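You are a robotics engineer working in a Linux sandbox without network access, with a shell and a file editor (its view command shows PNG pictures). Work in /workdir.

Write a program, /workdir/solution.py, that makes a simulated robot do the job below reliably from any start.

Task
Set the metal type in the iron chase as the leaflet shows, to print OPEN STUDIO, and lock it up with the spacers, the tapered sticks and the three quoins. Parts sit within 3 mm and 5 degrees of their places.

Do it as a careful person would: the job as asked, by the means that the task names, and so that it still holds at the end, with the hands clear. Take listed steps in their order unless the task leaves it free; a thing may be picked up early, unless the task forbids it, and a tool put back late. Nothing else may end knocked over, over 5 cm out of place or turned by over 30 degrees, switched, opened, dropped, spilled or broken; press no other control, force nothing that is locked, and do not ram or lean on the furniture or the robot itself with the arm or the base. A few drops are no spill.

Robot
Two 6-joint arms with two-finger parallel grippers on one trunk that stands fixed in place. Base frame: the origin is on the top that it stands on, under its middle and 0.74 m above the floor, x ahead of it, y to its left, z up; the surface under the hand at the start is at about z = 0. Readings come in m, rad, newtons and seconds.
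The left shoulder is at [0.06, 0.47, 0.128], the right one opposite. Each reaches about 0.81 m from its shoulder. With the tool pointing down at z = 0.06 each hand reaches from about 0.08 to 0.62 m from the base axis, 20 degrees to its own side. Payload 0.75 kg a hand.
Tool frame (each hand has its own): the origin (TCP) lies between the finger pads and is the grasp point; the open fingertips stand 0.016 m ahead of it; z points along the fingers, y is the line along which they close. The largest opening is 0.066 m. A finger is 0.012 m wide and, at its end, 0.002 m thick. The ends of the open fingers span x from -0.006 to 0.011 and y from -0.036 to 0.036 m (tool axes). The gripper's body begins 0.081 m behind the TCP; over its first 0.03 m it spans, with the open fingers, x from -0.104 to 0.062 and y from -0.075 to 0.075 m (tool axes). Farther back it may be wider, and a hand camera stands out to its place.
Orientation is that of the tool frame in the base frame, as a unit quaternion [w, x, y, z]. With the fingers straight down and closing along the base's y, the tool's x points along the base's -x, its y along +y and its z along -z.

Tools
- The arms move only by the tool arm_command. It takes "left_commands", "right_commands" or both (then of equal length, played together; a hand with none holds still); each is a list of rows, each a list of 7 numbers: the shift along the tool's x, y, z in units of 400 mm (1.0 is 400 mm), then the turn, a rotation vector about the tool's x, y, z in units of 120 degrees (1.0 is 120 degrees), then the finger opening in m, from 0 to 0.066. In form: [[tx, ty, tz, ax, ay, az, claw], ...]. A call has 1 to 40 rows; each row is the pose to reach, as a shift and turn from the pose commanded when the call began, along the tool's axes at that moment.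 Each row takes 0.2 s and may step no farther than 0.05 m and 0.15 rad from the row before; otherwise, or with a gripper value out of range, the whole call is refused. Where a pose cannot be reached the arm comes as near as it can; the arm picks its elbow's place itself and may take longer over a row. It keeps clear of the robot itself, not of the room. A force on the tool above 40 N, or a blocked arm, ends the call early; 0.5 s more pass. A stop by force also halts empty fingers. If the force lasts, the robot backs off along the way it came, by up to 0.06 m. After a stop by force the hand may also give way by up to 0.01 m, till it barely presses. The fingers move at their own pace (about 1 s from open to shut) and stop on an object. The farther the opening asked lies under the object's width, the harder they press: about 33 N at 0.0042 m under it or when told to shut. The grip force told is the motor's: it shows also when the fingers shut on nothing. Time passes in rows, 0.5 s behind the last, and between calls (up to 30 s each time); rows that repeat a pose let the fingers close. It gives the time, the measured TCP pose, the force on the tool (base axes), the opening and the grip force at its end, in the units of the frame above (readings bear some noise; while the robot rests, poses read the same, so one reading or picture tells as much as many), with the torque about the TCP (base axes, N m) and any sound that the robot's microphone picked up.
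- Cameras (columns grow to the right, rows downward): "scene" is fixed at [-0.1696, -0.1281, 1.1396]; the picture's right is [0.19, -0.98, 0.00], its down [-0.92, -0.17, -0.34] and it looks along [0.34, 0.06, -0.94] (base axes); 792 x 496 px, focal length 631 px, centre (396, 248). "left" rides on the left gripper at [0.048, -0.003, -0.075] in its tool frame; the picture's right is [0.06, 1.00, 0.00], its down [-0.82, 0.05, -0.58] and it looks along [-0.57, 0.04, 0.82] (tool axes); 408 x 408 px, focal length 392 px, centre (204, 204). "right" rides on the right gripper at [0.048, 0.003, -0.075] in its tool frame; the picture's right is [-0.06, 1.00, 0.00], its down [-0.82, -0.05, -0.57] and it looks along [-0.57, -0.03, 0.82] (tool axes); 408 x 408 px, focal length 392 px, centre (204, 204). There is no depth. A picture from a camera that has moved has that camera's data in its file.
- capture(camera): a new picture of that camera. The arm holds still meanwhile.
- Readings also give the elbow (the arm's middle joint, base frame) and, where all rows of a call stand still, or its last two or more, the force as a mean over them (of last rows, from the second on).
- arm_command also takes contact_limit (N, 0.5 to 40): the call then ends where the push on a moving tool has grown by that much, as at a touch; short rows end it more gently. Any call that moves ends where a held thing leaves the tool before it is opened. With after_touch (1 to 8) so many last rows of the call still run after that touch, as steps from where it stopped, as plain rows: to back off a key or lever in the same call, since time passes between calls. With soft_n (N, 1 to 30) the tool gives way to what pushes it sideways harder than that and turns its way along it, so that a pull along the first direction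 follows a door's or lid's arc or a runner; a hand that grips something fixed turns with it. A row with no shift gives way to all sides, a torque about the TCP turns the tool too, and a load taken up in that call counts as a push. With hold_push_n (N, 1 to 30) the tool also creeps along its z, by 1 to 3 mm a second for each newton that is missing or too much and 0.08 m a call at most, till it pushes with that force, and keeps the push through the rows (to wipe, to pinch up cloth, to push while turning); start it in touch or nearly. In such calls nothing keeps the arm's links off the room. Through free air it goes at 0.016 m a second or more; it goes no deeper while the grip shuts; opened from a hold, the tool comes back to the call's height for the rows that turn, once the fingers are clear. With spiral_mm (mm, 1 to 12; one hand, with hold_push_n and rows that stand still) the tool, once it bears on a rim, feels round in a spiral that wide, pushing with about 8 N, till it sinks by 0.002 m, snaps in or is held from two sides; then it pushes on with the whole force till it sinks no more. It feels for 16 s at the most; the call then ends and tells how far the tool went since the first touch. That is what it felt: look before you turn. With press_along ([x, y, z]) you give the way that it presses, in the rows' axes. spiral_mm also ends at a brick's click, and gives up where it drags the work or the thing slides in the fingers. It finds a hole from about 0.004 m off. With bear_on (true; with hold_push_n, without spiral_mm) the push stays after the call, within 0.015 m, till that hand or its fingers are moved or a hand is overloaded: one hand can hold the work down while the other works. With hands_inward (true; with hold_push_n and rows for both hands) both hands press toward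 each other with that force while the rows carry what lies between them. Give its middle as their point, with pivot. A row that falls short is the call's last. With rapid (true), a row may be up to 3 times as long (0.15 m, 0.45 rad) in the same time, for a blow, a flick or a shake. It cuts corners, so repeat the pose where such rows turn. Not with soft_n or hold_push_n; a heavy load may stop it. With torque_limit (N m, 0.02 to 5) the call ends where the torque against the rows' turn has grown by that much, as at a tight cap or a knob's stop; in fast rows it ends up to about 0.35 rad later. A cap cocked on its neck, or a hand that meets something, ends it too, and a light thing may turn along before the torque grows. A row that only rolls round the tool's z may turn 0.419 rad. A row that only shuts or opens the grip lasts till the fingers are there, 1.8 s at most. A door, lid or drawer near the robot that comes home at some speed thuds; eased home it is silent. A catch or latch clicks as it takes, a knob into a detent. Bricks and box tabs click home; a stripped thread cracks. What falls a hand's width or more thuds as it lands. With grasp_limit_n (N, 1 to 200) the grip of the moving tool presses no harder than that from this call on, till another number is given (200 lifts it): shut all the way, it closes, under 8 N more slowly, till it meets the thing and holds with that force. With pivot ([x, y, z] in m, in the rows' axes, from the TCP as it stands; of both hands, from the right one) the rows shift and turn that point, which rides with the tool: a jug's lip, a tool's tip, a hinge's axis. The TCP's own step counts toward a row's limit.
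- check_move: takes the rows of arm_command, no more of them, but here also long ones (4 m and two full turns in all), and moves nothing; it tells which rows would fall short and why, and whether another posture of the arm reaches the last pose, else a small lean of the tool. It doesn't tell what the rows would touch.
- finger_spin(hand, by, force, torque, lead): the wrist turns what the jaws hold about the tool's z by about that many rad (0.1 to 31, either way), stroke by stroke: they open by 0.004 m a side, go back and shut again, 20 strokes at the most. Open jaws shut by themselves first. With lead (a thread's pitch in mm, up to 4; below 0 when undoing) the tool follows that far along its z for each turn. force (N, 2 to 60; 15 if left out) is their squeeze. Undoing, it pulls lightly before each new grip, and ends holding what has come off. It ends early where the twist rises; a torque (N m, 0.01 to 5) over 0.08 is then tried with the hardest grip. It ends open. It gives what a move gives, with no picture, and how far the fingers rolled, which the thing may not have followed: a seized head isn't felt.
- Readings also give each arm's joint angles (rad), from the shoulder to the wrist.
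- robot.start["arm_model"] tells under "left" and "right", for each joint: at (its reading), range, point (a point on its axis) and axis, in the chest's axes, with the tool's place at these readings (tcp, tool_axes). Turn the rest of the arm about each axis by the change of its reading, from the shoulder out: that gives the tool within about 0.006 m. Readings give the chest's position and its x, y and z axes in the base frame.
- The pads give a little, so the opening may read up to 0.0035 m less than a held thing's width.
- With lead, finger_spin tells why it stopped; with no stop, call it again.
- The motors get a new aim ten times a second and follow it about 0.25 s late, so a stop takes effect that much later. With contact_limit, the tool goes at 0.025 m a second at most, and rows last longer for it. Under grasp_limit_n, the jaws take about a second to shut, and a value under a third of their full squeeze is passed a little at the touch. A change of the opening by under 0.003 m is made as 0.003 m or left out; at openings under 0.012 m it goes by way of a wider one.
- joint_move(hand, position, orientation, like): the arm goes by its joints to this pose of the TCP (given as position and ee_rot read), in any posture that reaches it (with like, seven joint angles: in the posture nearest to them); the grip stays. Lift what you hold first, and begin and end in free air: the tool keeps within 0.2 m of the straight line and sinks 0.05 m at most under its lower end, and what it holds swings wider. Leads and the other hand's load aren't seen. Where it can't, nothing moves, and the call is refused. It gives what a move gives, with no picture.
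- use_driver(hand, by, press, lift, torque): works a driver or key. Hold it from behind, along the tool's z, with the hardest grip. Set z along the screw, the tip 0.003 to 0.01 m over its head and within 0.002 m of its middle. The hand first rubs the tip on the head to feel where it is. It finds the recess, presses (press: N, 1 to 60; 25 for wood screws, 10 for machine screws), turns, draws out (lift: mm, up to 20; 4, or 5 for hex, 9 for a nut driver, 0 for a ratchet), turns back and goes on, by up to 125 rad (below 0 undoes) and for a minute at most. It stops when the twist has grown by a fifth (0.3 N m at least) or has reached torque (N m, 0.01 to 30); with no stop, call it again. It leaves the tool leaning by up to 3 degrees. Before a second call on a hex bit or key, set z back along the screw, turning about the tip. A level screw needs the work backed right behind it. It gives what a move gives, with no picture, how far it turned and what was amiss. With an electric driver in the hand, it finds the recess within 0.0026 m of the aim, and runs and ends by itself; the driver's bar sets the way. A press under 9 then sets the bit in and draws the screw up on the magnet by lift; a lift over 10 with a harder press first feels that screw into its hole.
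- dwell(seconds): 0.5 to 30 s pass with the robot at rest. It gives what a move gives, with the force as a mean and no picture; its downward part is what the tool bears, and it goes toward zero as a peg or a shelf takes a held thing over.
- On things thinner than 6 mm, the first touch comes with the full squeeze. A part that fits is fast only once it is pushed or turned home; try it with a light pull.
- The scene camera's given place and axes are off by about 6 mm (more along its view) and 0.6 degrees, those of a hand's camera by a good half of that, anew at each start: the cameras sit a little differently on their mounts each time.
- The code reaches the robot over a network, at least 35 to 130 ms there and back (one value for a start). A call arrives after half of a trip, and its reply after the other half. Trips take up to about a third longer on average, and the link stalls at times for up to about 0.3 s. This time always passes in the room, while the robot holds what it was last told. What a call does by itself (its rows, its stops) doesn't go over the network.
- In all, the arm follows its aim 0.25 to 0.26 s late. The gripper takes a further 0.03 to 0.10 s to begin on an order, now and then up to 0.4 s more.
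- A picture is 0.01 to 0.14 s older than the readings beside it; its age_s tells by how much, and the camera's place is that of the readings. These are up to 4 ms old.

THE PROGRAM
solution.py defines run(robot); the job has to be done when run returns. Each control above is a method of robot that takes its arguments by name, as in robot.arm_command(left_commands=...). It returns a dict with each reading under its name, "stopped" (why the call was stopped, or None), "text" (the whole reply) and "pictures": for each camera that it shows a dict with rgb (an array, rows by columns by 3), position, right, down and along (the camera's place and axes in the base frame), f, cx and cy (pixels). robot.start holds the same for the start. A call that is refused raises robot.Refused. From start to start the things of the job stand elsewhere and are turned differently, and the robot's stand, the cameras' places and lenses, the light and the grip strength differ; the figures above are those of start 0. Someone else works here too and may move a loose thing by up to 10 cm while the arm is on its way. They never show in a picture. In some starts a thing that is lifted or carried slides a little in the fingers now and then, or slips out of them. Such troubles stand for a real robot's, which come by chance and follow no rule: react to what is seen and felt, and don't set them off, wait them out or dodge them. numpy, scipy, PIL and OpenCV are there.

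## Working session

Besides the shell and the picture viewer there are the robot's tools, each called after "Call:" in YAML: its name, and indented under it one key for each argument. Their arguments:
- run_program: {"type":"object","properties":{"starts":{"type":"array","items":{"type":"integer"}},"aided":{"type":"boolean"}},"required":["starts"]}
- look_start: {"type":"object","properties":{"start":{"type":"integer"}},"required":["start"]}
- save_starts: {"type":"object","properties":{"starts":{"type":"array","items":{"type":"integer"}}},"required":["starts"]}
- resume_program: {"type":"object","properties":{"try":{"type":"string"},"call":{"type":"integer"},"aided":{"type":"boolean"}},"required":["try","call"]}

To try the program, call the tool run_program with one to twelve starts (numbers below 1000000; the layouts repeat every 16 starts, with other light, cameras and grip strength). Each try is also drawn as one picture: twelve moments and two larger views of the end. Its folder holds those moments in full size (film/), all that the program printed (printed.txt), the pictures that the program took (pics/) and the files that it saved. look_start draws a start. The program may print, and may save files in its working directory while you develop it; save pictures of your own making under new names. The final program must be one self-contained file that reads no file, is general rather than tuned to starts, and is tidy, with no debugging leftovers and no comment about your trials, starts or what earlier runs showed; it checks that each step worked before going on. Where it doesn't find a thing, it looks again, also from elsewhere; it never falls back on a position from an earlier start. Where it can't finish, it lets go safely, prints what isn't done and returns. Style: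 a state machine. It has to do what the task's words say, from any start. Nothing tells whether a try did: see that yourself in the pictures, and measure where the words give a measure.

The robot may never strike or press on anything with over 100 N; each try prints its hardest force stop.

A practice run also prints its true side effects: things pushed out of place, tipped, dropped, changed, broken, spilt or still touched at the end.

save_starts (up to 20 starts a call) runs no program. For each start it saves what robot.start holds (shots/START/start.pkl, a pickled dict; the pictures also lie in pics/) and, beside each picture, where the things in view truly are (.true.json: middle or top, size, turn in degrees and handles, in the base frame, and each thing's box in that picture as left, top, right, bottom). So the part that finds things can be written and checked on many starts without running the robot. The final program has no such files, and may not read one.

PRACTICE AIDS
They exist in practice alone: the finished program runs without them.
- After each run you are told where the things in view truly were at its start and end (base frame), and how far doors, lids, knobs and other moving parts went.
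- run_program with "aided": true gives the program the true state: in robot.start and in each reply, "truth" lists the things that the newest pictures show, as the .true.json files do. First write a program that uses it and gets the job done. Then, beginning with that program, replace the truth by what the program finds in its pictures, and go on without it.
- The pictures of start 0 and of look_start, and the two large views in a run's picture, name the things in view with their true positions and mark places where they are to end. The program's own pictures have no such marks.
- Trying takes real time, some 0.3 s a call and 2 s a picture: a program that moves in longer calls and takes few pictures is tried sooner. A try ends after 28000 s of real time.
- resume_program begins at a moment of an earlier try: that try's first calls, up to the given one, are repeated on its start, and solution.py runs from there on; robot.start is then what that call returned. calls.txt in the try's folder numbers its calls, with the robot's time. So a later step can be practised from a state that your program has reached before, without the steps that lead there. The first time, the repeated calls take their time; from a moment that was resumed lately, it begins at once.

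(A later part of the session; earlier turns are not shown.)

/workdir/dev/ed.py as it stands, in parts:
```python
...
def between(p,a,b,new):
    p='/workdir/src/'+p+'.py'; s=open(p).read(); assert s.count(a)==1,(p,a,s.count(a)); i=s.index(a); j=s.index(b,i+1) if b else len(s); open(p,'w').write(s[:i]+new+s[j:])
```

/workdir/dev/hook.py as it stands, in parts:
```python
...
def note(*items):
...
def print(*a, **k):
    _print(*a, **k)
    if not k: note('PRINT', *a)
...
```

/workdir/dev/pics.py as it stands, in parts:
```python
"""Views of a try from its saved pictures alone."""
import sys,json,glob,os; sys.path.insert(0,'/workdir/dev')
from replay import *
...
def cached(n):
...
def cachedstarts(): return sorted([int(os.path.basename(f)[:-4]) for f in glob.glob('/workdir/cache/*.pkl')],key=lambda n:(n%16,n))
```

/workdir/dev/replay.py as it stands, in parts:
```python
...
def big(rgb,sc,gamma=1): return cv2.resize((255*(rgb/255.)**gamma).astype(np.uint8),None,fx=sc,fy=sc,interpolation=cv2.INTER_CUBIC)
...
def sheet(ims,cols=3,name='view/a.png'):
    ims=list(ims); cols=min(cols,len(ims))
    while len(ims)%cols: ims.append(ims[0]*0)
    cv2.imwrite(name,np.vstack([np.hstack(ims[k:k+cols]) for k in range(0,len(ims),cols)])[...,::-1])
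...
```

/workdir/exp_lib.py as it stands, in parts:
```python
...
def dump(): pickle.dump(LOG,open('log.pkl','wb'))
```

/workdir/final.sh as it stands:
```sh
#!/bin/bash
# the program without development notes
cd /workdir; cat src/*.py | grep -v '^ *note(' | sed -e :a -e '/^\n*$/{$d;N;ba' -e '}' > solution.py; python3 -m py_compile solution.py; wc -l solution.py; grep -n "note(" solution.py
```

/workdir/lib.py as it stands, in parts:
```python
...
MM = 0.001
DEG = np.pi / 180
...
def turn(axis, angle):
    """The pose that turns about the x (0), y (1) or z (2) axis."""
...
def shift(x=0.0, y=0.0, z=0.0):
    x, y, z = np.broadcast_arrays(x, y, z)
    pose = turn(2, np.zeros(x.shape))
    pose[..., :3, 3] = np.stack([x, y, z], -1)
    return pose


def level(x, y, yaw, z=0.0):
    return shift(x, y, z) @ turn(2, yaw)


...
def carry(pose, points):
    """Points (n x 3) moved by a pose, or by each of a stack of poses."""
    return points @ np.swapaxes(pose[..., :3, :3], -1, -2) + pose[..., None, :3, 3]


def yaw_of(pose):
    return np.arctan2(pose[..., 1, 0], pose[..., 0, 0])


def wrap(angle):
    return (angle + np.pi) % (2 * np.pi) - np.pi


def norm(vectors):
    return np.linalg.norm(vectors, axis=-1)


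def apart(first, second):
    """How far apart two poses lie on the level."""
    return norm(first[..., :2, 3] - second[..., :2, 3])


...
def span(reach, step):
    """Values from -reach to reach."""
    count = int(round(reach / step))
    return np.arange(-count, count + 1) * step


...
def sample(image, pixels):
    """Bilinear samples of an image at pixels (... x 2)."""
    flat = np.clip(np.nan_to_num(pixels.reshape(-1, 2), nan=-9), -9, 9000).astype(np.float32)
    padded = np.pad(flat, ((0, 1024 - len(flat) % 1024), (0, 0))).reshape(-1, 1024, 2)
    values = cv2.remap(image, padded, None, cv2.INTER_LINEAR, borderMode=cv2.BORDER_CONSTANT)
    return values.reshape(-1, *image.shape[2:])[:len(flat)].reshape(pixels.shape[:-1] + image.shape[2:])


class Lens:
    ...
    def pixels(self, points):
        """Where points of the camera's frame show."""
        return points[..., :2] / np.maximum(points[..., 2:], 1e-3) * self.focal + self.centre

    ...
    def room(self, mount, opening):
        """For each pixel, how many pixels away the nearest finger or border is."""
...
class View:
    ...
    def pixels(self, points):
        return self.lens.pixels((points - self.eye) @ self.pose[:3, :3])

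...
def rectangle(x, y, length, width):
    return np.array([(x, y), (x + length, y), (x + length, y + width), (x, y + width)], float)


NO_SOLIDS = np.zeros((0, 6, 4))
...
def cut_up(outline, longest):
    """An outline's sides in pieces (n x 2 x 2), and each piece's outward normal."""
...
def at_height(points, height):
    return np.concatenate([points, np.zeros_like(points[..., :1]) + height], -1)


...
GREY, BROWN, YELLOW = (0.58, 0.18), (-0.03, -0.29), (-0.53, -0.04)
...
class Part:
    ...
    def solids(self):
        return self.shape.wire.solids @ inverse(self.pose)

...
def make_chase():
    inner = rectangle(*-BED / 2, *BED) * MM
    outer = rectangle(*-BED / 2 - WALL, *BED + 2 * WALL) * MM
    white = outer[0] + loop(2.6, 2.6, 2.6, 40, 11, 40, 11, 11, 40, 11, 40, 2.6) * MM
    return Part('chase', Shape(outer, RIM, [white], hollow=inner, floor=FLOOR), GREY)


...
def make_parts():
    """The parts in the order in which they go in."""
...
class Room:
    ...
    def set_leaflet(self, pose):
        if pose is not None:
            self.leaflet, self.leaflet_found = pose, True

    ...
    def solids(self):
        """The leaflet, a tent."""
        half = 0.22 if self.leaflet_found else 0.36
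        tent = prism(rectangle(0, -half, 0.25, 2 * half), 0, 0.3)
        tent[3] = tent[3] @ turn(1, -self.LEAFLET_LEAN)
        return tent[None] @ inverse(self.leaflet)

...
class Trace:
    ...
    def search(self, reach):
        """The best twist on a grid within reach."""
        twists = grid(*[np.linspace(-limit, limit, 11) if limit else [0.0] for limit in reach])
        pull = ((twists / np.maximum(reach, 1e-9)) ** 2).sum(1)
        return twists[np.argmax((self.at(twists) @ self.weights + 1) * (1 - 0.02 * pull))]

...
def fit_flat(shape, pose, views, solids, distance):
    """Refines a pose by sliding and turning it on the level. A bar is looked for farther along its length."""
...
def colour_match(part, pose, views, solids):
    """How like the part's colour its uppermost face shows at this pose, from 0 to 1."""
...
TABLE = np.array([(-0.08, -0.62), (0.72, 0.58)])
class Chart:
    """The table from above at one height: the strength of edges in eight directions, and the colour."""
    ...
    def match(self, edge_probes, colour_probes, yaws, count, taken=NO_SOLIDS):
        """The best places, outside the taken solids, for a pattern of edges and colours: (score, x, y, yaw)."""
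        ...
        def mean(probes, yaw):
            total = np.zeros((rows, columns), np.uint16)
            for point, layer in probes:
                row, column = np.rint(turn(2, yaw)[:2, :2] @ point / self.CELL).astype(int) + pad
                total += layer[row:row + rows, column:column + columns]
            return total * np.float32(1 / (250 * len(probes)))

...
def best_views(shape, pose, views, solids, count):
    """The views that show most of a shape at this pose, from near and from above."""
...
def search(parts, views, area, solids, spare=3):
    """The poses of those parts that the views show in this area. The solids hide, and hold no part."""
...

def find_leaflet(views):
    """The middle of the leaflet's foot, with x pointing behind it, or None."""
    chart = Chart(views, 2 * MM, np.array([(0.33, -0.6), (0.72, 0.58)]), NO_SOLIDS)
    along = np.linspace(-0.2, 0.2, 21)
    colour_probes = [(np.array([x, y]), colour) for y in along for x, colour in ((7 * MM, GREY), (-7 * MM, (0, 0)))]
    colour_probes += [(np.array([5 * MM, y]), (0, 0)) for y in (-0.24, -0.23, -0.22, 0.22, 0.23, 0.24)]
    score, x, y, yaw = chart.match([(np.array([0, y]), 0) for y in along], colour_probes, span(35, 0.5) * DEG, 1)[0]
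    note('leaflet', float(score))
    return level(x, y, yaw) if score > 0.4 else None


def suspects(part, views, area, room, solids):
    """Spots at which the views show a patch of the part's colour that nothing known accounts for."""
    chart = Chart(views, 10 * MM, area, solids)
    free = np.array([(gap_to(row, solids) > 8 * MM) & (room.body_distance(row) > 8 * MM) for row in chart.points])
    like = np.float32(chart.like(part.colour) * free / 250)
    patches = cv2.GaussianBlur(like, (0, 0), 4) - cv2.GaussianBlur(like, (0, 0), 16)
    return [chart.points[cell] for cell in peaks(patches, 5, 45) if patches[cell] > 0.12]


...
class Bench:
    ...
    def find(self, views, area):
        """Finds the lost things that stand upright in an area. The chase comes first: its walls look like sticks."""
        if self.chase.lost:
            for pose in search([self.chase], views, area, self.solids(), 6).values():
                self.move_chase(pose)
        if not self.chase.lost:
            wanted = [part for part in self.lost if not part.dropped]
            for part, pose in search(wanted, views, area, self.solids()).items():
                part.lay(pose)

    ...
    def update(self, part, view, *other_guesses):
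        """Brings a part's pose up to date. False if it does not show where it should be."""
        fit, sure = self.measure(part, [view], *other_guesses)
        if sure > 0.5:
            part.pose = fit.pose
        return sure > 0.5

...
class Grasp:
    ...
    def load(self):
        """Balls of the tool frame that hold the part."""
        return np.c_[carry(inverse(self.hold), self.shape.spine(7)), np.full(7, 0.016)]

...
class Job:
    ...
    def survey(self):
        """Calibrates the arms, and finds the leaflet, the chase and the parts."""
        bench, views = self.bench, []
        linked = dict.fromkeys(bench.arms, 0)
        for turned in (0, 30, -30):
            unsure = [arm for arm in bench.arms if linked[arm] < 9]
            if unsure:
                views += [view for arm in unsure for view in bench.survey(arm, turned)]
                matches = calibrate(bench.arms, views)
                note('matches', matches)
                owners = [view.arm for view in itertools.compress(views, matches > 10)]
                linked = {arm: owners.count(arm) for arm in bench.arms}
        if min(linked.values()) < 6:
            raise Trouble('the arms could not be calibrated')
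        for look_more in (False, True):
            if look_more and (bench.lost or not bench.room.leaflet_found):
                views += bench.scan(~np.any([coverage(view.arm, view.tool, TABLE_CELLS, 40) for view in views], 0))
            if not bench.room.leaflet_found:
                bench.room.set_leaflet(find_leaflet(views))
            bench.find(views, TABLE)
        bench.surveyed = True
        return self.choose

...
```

```bash
cd /workdir; cat > t.py <<'EOF'
import sys; sys.path.insert(0,'/workdir/dev')
from pics import *
def face(views,L,lean=17*DEG,cell=0.001):
    V,U=np.meshgrid(np.arange(0.2,-0.03,-cell),np.arange(0.3,-0.3,-cell),indexing='ij')
    P=carry(L@turn(1,lean),np.stack([0*U,U,V],-1).reshape(-1,3)).reshape(U.shape+(3,))
    out=np.zeros(U.shape+(3,),np.uint8); best=np.zeros(U.shape); nrm=-(L@turn(1,lean))[:3,0]
    for v in views:
        px=v.pixels(P); s=v.eye-P; q=np.maximum(0,s@nrm/norm(s))**2/norm(s)**2*(sample(v.room,px)>10)
        m=q>best; out[m]=sample(v.rgb,px)[m]; best[m]=q[m]
    return out
ims=[]
for n,ref in ((118,118),(72774,118),(17,49),(45,61),(60,124),(20,36),(3,67),(120,120)):
    b,views,d,fs,view=cached(n); L=pickle.load(open(f'cache/{ref}.pkl','rb'))['L']
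    im=face(views,L); cv2.putText(im,str(n),(5,20),0,0.6,(255,0,255),2); ims.append(im)
sheet(ims,2)
EOF
python3 t.py
```

```text
(no output)
```

View /workdir/view/a.png

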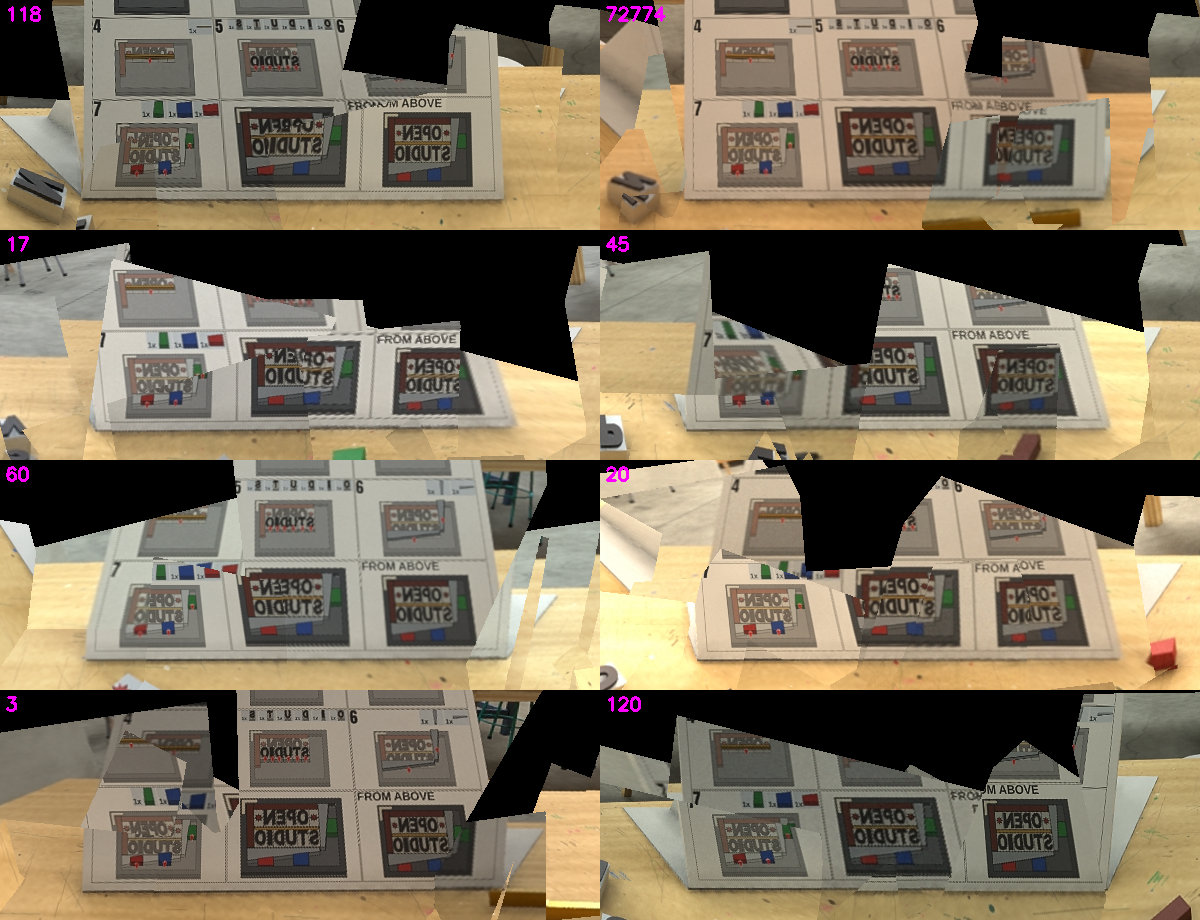

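```bash
cd /workdir; cat > t.py <<'EOF'
import sys; sys.path.insert(0,'/workdir/dev')
from pics import *
def plane(L,lean,cell=0.001,back=0):
    V,U=np.meshgrid(np.arange(0.12,-0.01,-cell),np.arange(0.24,-0.24,-cell),indexing='ij')
    return carry(L@shift(back)@turn(1,lean),np.stack([0*U,U,V],-1).reshape(-1,3)).reshape(U.shape+(3,))
def agree(views,L,lean,back):
    P=plane(L,lean,0.002,back)[5:-10,25:-25]; G=[];W=[]
    for v in views:
        px=v.pixels(P); w=sample(v.room,px)>10
        if w.mean()>0.1:
            g=sample(v.log,px).mean(-1); G.append((g-cv2.blur(g,(9,9)))*w); W.append(w)
    G=np.array(G);W=np.array(W)
    return (G.sum(0)**2-(G**2).sum(0)).sum()/((W.sum(0)-1)*(G**2).sum(0)).sum()
for n in (118,120,124,127):
    b,views,d,fs,view=cached(n); L=d['L']
    res=[(agree(views,L,l*DEG,k*MM),l,k) for l in range(14,34,2) for k in range(-6,7,2)]
    print(n,sorted(res)[-3:])
    if n==118: keep=views,L,max(res)
views,L,(_,l,k)=keep
P=plane(L,l*DEG,0.0004,k*MM); out=np.zeros(P.shape,np.uint8); best=np.zeros(P.shape[:2]); nrm=-(L@turn(1,l*DEG))[:3,0]
for v in views:
    px=v.pixels(P); s=v.eye-P; q=np.maximum(0,s@nrm/norm(s))**2/norm(s)**2*(sample(v.room,px)>10)
    m=q>best; out[m]=sample(v.rgb,px)[m]; best[m]=q[m]
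out=big(out,1,0.7)
for u in range(-240,241,20):
    x=int((0.24-u*MM)/0.0004); cv2.line(out,(x,305),(x,325),(255,0,255)); cv2.putText(out,str(u),(x+2,320),0,0.35,(255,0,255))
for v in range(0,120,10):
    y=int((0.12-v*MM)/0.0004); cv2.line(out,(0,y),(40,y),(255,0,255)); cv2.line(out,(1160,y),(1200,y),(255,0,255)); cv2.putText(out,str(v),(0,y-2),0,0.35,(255,0,255))
sheet([out],1)
EOF
python3 t.py
```

```text
118 [(np.float64(0.8924745362254403), 28, -4), (np.float64(0.8940240280088181), 30, -6), (np.float64(0.9035719738862465), 28, -6)]
120 [(np.float64(0.7589396820518212), 26, -2), (np.float64(0.8288537524844066), 28, -4), (np.float64(0.8520068158142686), 30, -6)]
124 [(np.float64(0.8623621106778002), 30, -6), (np.float64(0.8696157031066437), 26, -4), (np.float64(0.9259877216731929), 28, -6)]
127 [(np.float64(0.5640649635109665), 32, -6), (np.float64(0.6158757040906302), 28, -2), (np.float64(0.6738529990566653), 30, -4)]
```

View /workdir/view/a.png

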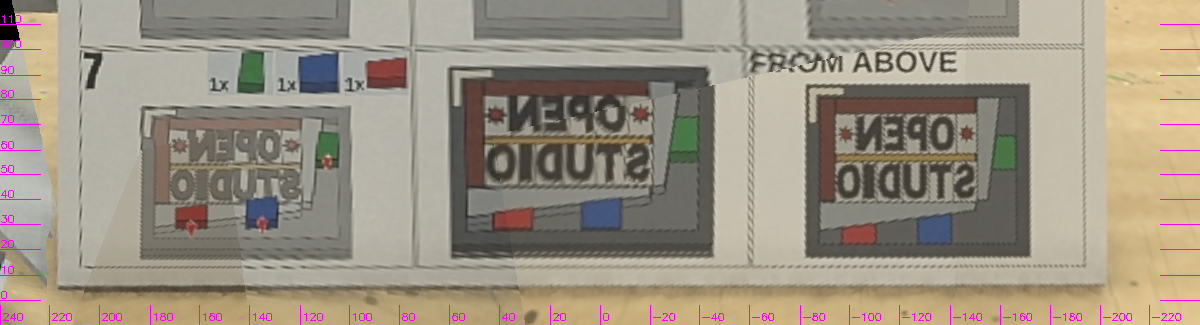

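```bash
cd /workdir; cp -r src src_v4; cat > e_tmp.py <<'EOF'
from dev.ed import *
between('57_search', 'def find_leaflet(views):', 'def suspects(', '''# The leaflet's face against its foot, with x running up it, and the dark pictures in its lowest row.
LEAFLET_FACE = shift(-6 * MM) @ turn(1, -62 * DEG)
LEAFLET_PICTURES = np.array([rectangle(16, 93, 61, 84), rectangle(17, -52, 76, 104), rectangle(17, -178, 69, 89)]) * MM


def leaflet_contrast(poses, views):
    """How much darker than the paper round them the leaflet's pictures show, at each pose of its foot."""
    pieces, normals = map(np.concatenate, zip(*[cut_up(outline, 0.02) for outline in LEAFLET_PICTURES]))
    inner, outer = (carry(poses @ LEAFLET_FACE, at_height(pieces.mean(1) + step * normals, 0))
                    for step in (-3 * MM, 4 * MM))
    total, count = 0, 0.1
    for view in views:
        pixels, grey = view.pixels(np.array([inner, outer])), view.log.mean(-1)
        seen = sample(view.room, pixels).min(0) > 6
        total += np.clip(sample(grey, pixels[1]) - sample(grey, pixels[0]), -0.5, 0.5) * seen
        count += seen
    return (total / count).mean(1)


def find_leaflet(views):
    """The middle of the leaflet's foot, with x pointing behind it, or None.

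    The foot shows as a line on the table. The leaflet's pictures tell where along that line it stands.
    """
    chart = Chart(views, 2 * MM, np.array([(0.33, -0.6), (0.72, 0.58)]), NO_SOLIDS)
    along = np.linspace(-0.2, 0.2, 21)
    colour_probes = [(np.array([x, y]), colour) for y in along for x, colour in ((7 * MM, GREY), (-7 * MM, (0, 0)))]
    lines = chart.match([(np.array([0, y]), 0) for y in along], colour_probes, span(35, 0.5) * DEG, 10)
    poses = np.concatenate([level(x, y, yaw) @ shift(y=span(0.16, 2 * MM)) for _, x, y, yaw in lines])
    contrasts = leaflet_contrast(poses, views)
    note('leaflet', contrasts, poses, lines)
    return poses[contrasts.argmax()] if contrasts.max() > 0.25 else None


''')
EOF
./py e_tmp.py; rm e_tmp.py; cat src/*.py > lib.py; cat > t.py <<'EOF'
import sys,time; sys.path.insert(0,'/workdir/dev')
from pics import *
cv2.setNumThreads(1)
got={}
lib.note=lambda *a: got.update(a=a)
rows={}
for n in cachedstarts():
    if n%2!=int(sys.argv[1]): continue
    b,views,d,fs,view=cached(n); t=time.time(); L=find_leaflet(views); t=time.time()-t
    _,c,poses,lines=got['a']; k=c.argmax(); L=poses[k]; other=c[apart(poses,L)>0.02].max()
    rows.setdefault(n%16,[]).append(f'{n}:'+'%.0f,%.0f,%.1f(%.0f/%.0f)'%(*L[:2,3]/MM,np.degrees(yaw_of(L)),100*c[k],100*other))
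for k,v in rows.items(): print(k,' '.join(v))
print('time',t)
EOF
export OMP_NUM_THREADS=1 OPENBLAS_NUM_THREADS=1; python3 t.py 0 > /tmp/o0 2>&1 & python3 t.py 1 > /tmp/o1 2>&1; wait; cat /tmp/o0 /tmp/o1
```

```text
0 16:504,23,2.5(42/22) 48:505,21,2.5(46/23) 64:503,22,2.5(47/24) 80:504,21,2.5(46/24) 112:503,21,2.5(47/25) 4000:506,21,3.0(46/23)
2 2:504,74,0.5(42/23) 34:504,70,0.5(47/24) 50:503,71,0.0(46/24) 66:504,70,0.5(47/24) 114:504,71,0.5(47/24) 28322:504,70,0.5(46/24)
4 20:530,-44,0.0(44/23) 36:530,-42,0.0(42/22) 52:528,-43,0.0(46/24) 68:529,-42,0.5(44/22) 116:529,-43,0.5(45/24) 50532:530,-43,0.0(39/19)
6 6:513,-80,-1.0(46/23) 38:512,-78,-1.0(47/23) 54:512,-80,-1.0(45/23) 70:514,-78,-0.5(43/23) 118:513,-80,-1.0(47/24) 72774:513,-81,-1.0(46/23)
8 8:517,-132,-4.0(45/23) 56:518,-135,-3.5(45/23) 72:516,-133,-4.0(45/23) 120:516,-130,-3.5(45/23)
10 10:507,-93,4.5(47/24) 26:506,-92,4.5(47/24) 42:508,-94,5.0(43/23) 58:506,-92,4.5(46/23) 122:508,-95,4.5(44/23)
12 12:532,71,-3.0(44/23) 44:532,73,-3.0(43/21) 60:531,71,-3.0(45/23) 76:530,71,-3.0(46/23) 124:531,72,-3.5(40/19)
14 14:515,-43,-1.0(46/24) 30:515,-46,-1.0(46/23) 46:516,-46,-1.0(46/23) 62:514,-46,-1.0(32/19) 126:515,-44,-1.5(45/23)
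time 1.1814923286437988
1 17:528,-38,4.0(45/23) 49:528,-37,3.5(45/23) 65:527,-35,3.5(46/23) 113:528,-38,4.0(47/24) 15217:528,-36,3.5(46/23)
3 3:516,84,2.0(46/24) 19:517,84,2.5(45/23) 35:519,84,3.0(45/22) 51:518,84,2.5(47/23) 67:519,83,2.5(46/23) 115:518,84,2.5(46/23) 39411:518,83,2.5(46/23)
5 5:537,64,1.0(47/24) 21:540,63,1.0(45/22) 53:540,62,1.0(44/23) 69:539,63,1.0(46/23) 117:540,62,1.5(46/23) 61653:539,62,1.0(46/23)
7 7:525,-27,1.0(46/23) 23:526,-28,1.5(46/23) 39:526,-28,1.5(46/23) 55:525,-27,1.5(46/24) 71:524,-28,1.0(44/22) 87:525,-25,1.5(47/24) 119:525,-28,1.5(46/24) 83895:525,-26,1.0(46/23)
9 9:513,-38,0.5(45/23) 41:512,-37,0.5(43/21) 57:513,-38,0.5(45/23) 73:514,-36,0.5(43/22) 121:513,-37,0.5(44/24)
11 11:527,-45,-4.0(46/24) 43:527,-44,-4.0(45/23) 59:526,-42,-3.5(46/23) 123:527,-44,-3.5(46/23)
13 13:531,-76,2.5(45/23) 29:530,-77,2.5(45/23) 45:531,-76,2.0(42/22) 61:530,-75,2.5(46/24) 125:530,-75,2.5(46/23)
15 15:526,82,3.0(39/20) 47:527,82,2.5(36/20) 63:527,82,2.5(45/23) 127:527,85,3.0(43/20)
time 1.265899896621704
```

```bash
cd /workdir; sed -i 's/contrasts.max() > 0.25/contrasts.max() > 0.28/' src/57_search.py; cat src/*.py > lib.py
cat > t.py <<'EOF'
import sys,time; sys.path.insert(0,'/workdir/dev')
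from pics import *
cv2.setNumThreads(1)
res={}
for n in cachedstarts():
    if n%2!=int(sys.argv[1]): continue
    b,views,d,fs,view=cached(n); b.room.set_leaflet(find_leaflet(views)); b.find(views,TABLE)
    out=[]
    for p in [b.chase]+b.parts:
        if p.lost: out.append((p.name,None,0,0)); continue
        s=b.solids(p); ch=best_views(p.shape,p.pose,views,s,8 if p is b.chase else 3)
        f=fit_flat(p.shape,p.pose,ch,s,1.5*MM)
        out.append((p.name,p.pose,f.score,colour_match(p,p.pose,ch,s)))
    res[n]=out
pickle.dump(res,open(f'/tmp/find{sys.argv[1]}.pkl','wb'))
EOF
export OMP_NUM_THREADS=1 OPENBLAS_NUM_THREADS=1; time (python3 t.py 0 > /tmp/o0 2>&1 & python3 t.py 1 > /tmp/o1 2>&1; wait); cat /tmp/o0 /tmp/o1
```

```text
Still running in the background as job /tmp/bash_jobs.1000/58362af4dbfe (pid 24821).
```

```bash
cd /workdir; cat /tmp/bash_jobs.1000/58362af4dbfe/std*; cat > t2.py <<'EOF'
import sys; sys.path.insert(0,'/workdir/dev')
from pics import *
res={**pickle.load(open('/tmp/find0.pkl','rb')),**pickle.load(open('/tmp/find1.pkl','rb'))}
parts={p.name:p for p in [make_chase()]+make_parts()}
print('lost:',{n:[o[0] for o in out if o[1] is None] for n,out in res.items() if any(o[1] is None for o in out)})
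low=sorted((round(o[2]*min(1,1.4*o[3]),2),round(o[2],2),round(float(o[3]),2),n,o[0]) for n,out in res.items() for o in out if o[1] is not None)
print(low[:22])
print('low colour',sorted((l[2],l[3],l[4]) for l in low)[:14])
for n,out in res.items():
    for name,pose,s,c in out:
        if pose is None: continue
        votes=[min([(float(apart(pose,o[1])),abs(float(wrap((yaw_of(pose)-yaw_of(o[1]))*(2 if parts[name].reversible else 1))))) for o in res[m] if o[0]==name and o[1] is not None] or [(1,1)]) for m in res if m%16==n%16 and m!=n]
        ok=np.mean([d<0.005 and a<0.2 for d,a in votes])
        if ok<0.4: print('odd',n,name,pose[:2,3],round(s,2),np.round(np.median(votes,0),3))
EOF
python3 t2.py
```

```text
real	13m35.657s
user	26m3.042s
sys	0m22.312s
lost: {64: ['short stick'], 80: ['short stick'], 112: ['I block'], 34: ['thin strip'], 50: ['thin strip'], 66: ['thin strip'], 114: ['thin strip'], 28322: ['thin strip'], 20: ['D block'], 36: ['P block'], 68: ['T block'], 54: ['N block', 'thin strip'], 70: ['star block'], 120: ['star block', 'U block'], 10: ['D block'], 26: ['D block'], 58: ['star block', 'D block'], 76: ['star block'], 124: ['I block'], 62: ['thin strip'], 17: ['N block'], 65: ['star block'], 15217: ['E block'], 19: ['short stick'], 115: ['thin strip'], 39411: ['thin strip'], 5: ['T block'], 61653: ['T block'], 71: ['N block', 'thin strip'], 73: ['star block', 'red quoin'], 11: ['star block'], 29: ['star block', 'thin strip'], 125: ['O block']}
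[(0.58, 0.58, 0.99, 70, 'N block'), (0.6, 0.6, 0.99, 19, 'thin strip'), (0.61, 0.61, 1.0, 68, 'P block'), (0.64, 0.64, 1.0, 61, 'short stick'), (0.65, 0.65, 0.98, 70, 'P block'), (0.65, 0.65, 1.0, 59, 'thin strip'), (0.66, 0.66, 0.98, 3, 'long stick'), (0.67, 0.67, 0.99, 48, 'E block'), (0.67, 0.67, 0.99, 113, 'short stick'), (0.68, 0.68, 0.87, 13, 'thin strip'), (0.68, 0.68, 0.91, 118, 'N block'), (0.68, 0.68, 0.99, 67, 'short stick'), (0.68, 0.68, 1.0, 41, 'thin strip'), (0.68, 0.68, 1.0, 57, 'thin strip'), (0.7, 0.7, 0.97, 15217, 'short stick'), (0.7, 0.7, 0.98, 17, 'I block'), (0.7, 0.7, 0.98, 115, 'long stick'), (0.7, 0.7, 0.98, 125, 'I block'), (0.7, 0.7, 0.99, 17, 'long stick'), (0.7, 0.7, 1.0, 6, 'N block'), (0.7, 0.7, 1.0, 72774, 'thin strip'), (0.71, 0.71, 0.97, 71, 'star block')]
low colour [(0.63, 23, 'thin strip'), (0.65, 15, 'thin strip'), (0.67, 3, 'thin strip'), (0.76, 19, 'star block'), (0.76, 122, 'star block'), (0.76, 4000, 'star block'), (0.76, 61653, 'star block'), (0.77, 5, 'star block'), (0.77, 9, 'star block'), (0.77, 13, 'star block'), (0.77, 39, 'thin strip'), (0.77, 52, 'I block'), (0.77, 53, 'star block'), (0.77, 63, 'star block')]
odd 2 thin strip [ 0.505 -0.218] 0.84 [1. 1.]
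odd 6 S block [0.275 0.301] 0.8 [0.    3.139]
odd 8 S block [0.474 0.164] 0.75 [0.001 3.14 ]
odd 42 D block [0.588 0.281] 0.78 [1. 1.]
odd 122 D block [0.588 0.28 ] 0.8 [1. 1.]
odd 3 long stick [ 0.391 -0.34 ] 0.66 [0.006 0.001]
odd 19 thin strip [ 0.49 -0.19] 0.6 [0.01  0.011]
odd 115 long stick [ 0.389 -0.341] 0.7 [0.008 0.001]
odd 47 S block [0.392 0.298] 0.81 [0.001 3.137]
```

```bash
cd /workdir; cat > e_tmp.py <<'EOF'
from dev.ed import *
sub('57_search', "    total, count = 0, 0.1\n", "    total, count = np.zeros((2,) + inner.shape[:2])\n")
sub('57_search', "    return (total / count).mean(1)\n", "    return (total / (count + 0.1)).mean(1)\n")
sub('80_job', """            if not bench.room.leaflet_found:
                bench.room.set_leaflet(find_leaflet(views))
""", "")
sub('70_bench', """        if self.chase.lost:
            for pose in search([self.chase]""", """        if not self.room.leaflet_found:
            self.room.set_leaflet(find_leaflet(views))
        if self.chase.lost:
            for pose in search([self.chase]""")
EOF
./py e_tmp.py; rm e_tmp.py; cat src/*.py > lib.py; cat > t.py <<'EOF'
import sys,time; sys.path.insert(0,'/workdir/dev')
from pics import *
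print(find_leaflet([]))
b,views,d,fs,view=cached(72774); b.find(views,TABLE); print(b.room.leaflet[:2,3],[p.name for p in b.lost])
print([find_leaflet(views[k:k+3]) is not None and find_leaflet(views[k:k+3])[:2,3] for k in range(0,28,3)])
EOF
python3 t.py; ./final.sh; cp solution.py solution_final2.py; awk 'length>120' solution.py; python3 dev/final2.py runs/045_start{4000,15217,28322,39411,50532,61653,83895}
```

```text
None
[ 0.513 -0.081] []
[False, False, False, False, False, False, False, False, False, False]
2565 solution.py
045_start4000  sh[-0.3  0.1] lo[-0.3 -0.3] gr[-1.8 -0.4] re[-0.5 -0.6] bl[-0.3 -1. ] | worst (1.9, 'green quoin') yaw 0.5 least sure (0.74, 'I block')
045_start15217  sh[-0.3  0. ] lo[-0.4 -0.1] gr[-1.1 -0.5] re[-0.5 -1.7] bl[-0.4 -0.5] | worst (1.8, 'red quoin') yaw 0.5 least sure (0.65, 'I block')
045_start28322  sh[-0.3  0.4] lo[-0.1  0.1] gr[-1.1 -0.1] re[-0.1 -0.8] bl[-0.1 -1.2] | worst (1.3, 'blue quoin') yaw 0.4 least sure (0.7, 'I block')
045_start39411  sh[0.2 0.2] lo[-0.2 -0. ] gr[-1.4 -0.2] re[-0.3 -0.3] bl[-0.  -0.9] | worst (1.7, 'long spacer') yaw 0.4 least sure (0.66, 'I block')
045_start50532  sh[-0.2  0.5] lo[-0.1  0.3] gr[-1.5  0.1] re[ 0.  -0.2] bl[-0.2 -1.3] | worst (1.5, 'green quoin') yaw 0.6 least sure (0.66, 'star block')
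045_start61653  sh[-0.3  0.2] lo[-0.5  0.2] gr[-0.9 -0.4] re[-0.2 -2. ] bl[-0.4 -1.3] | worst (2.0, 'red quoin') yaw 0.4 least sure (0.74, 'I block')
045_start83895  sh[0.  0.4] lo[-0.   0.4] gr[-0.2 -0.4] re[ 0.1 -1.2] bl[-0.1 -1.3] | worst (1.4, 'long spacer') yaw 0.5 least sure (0.59, 'long spacer')
```

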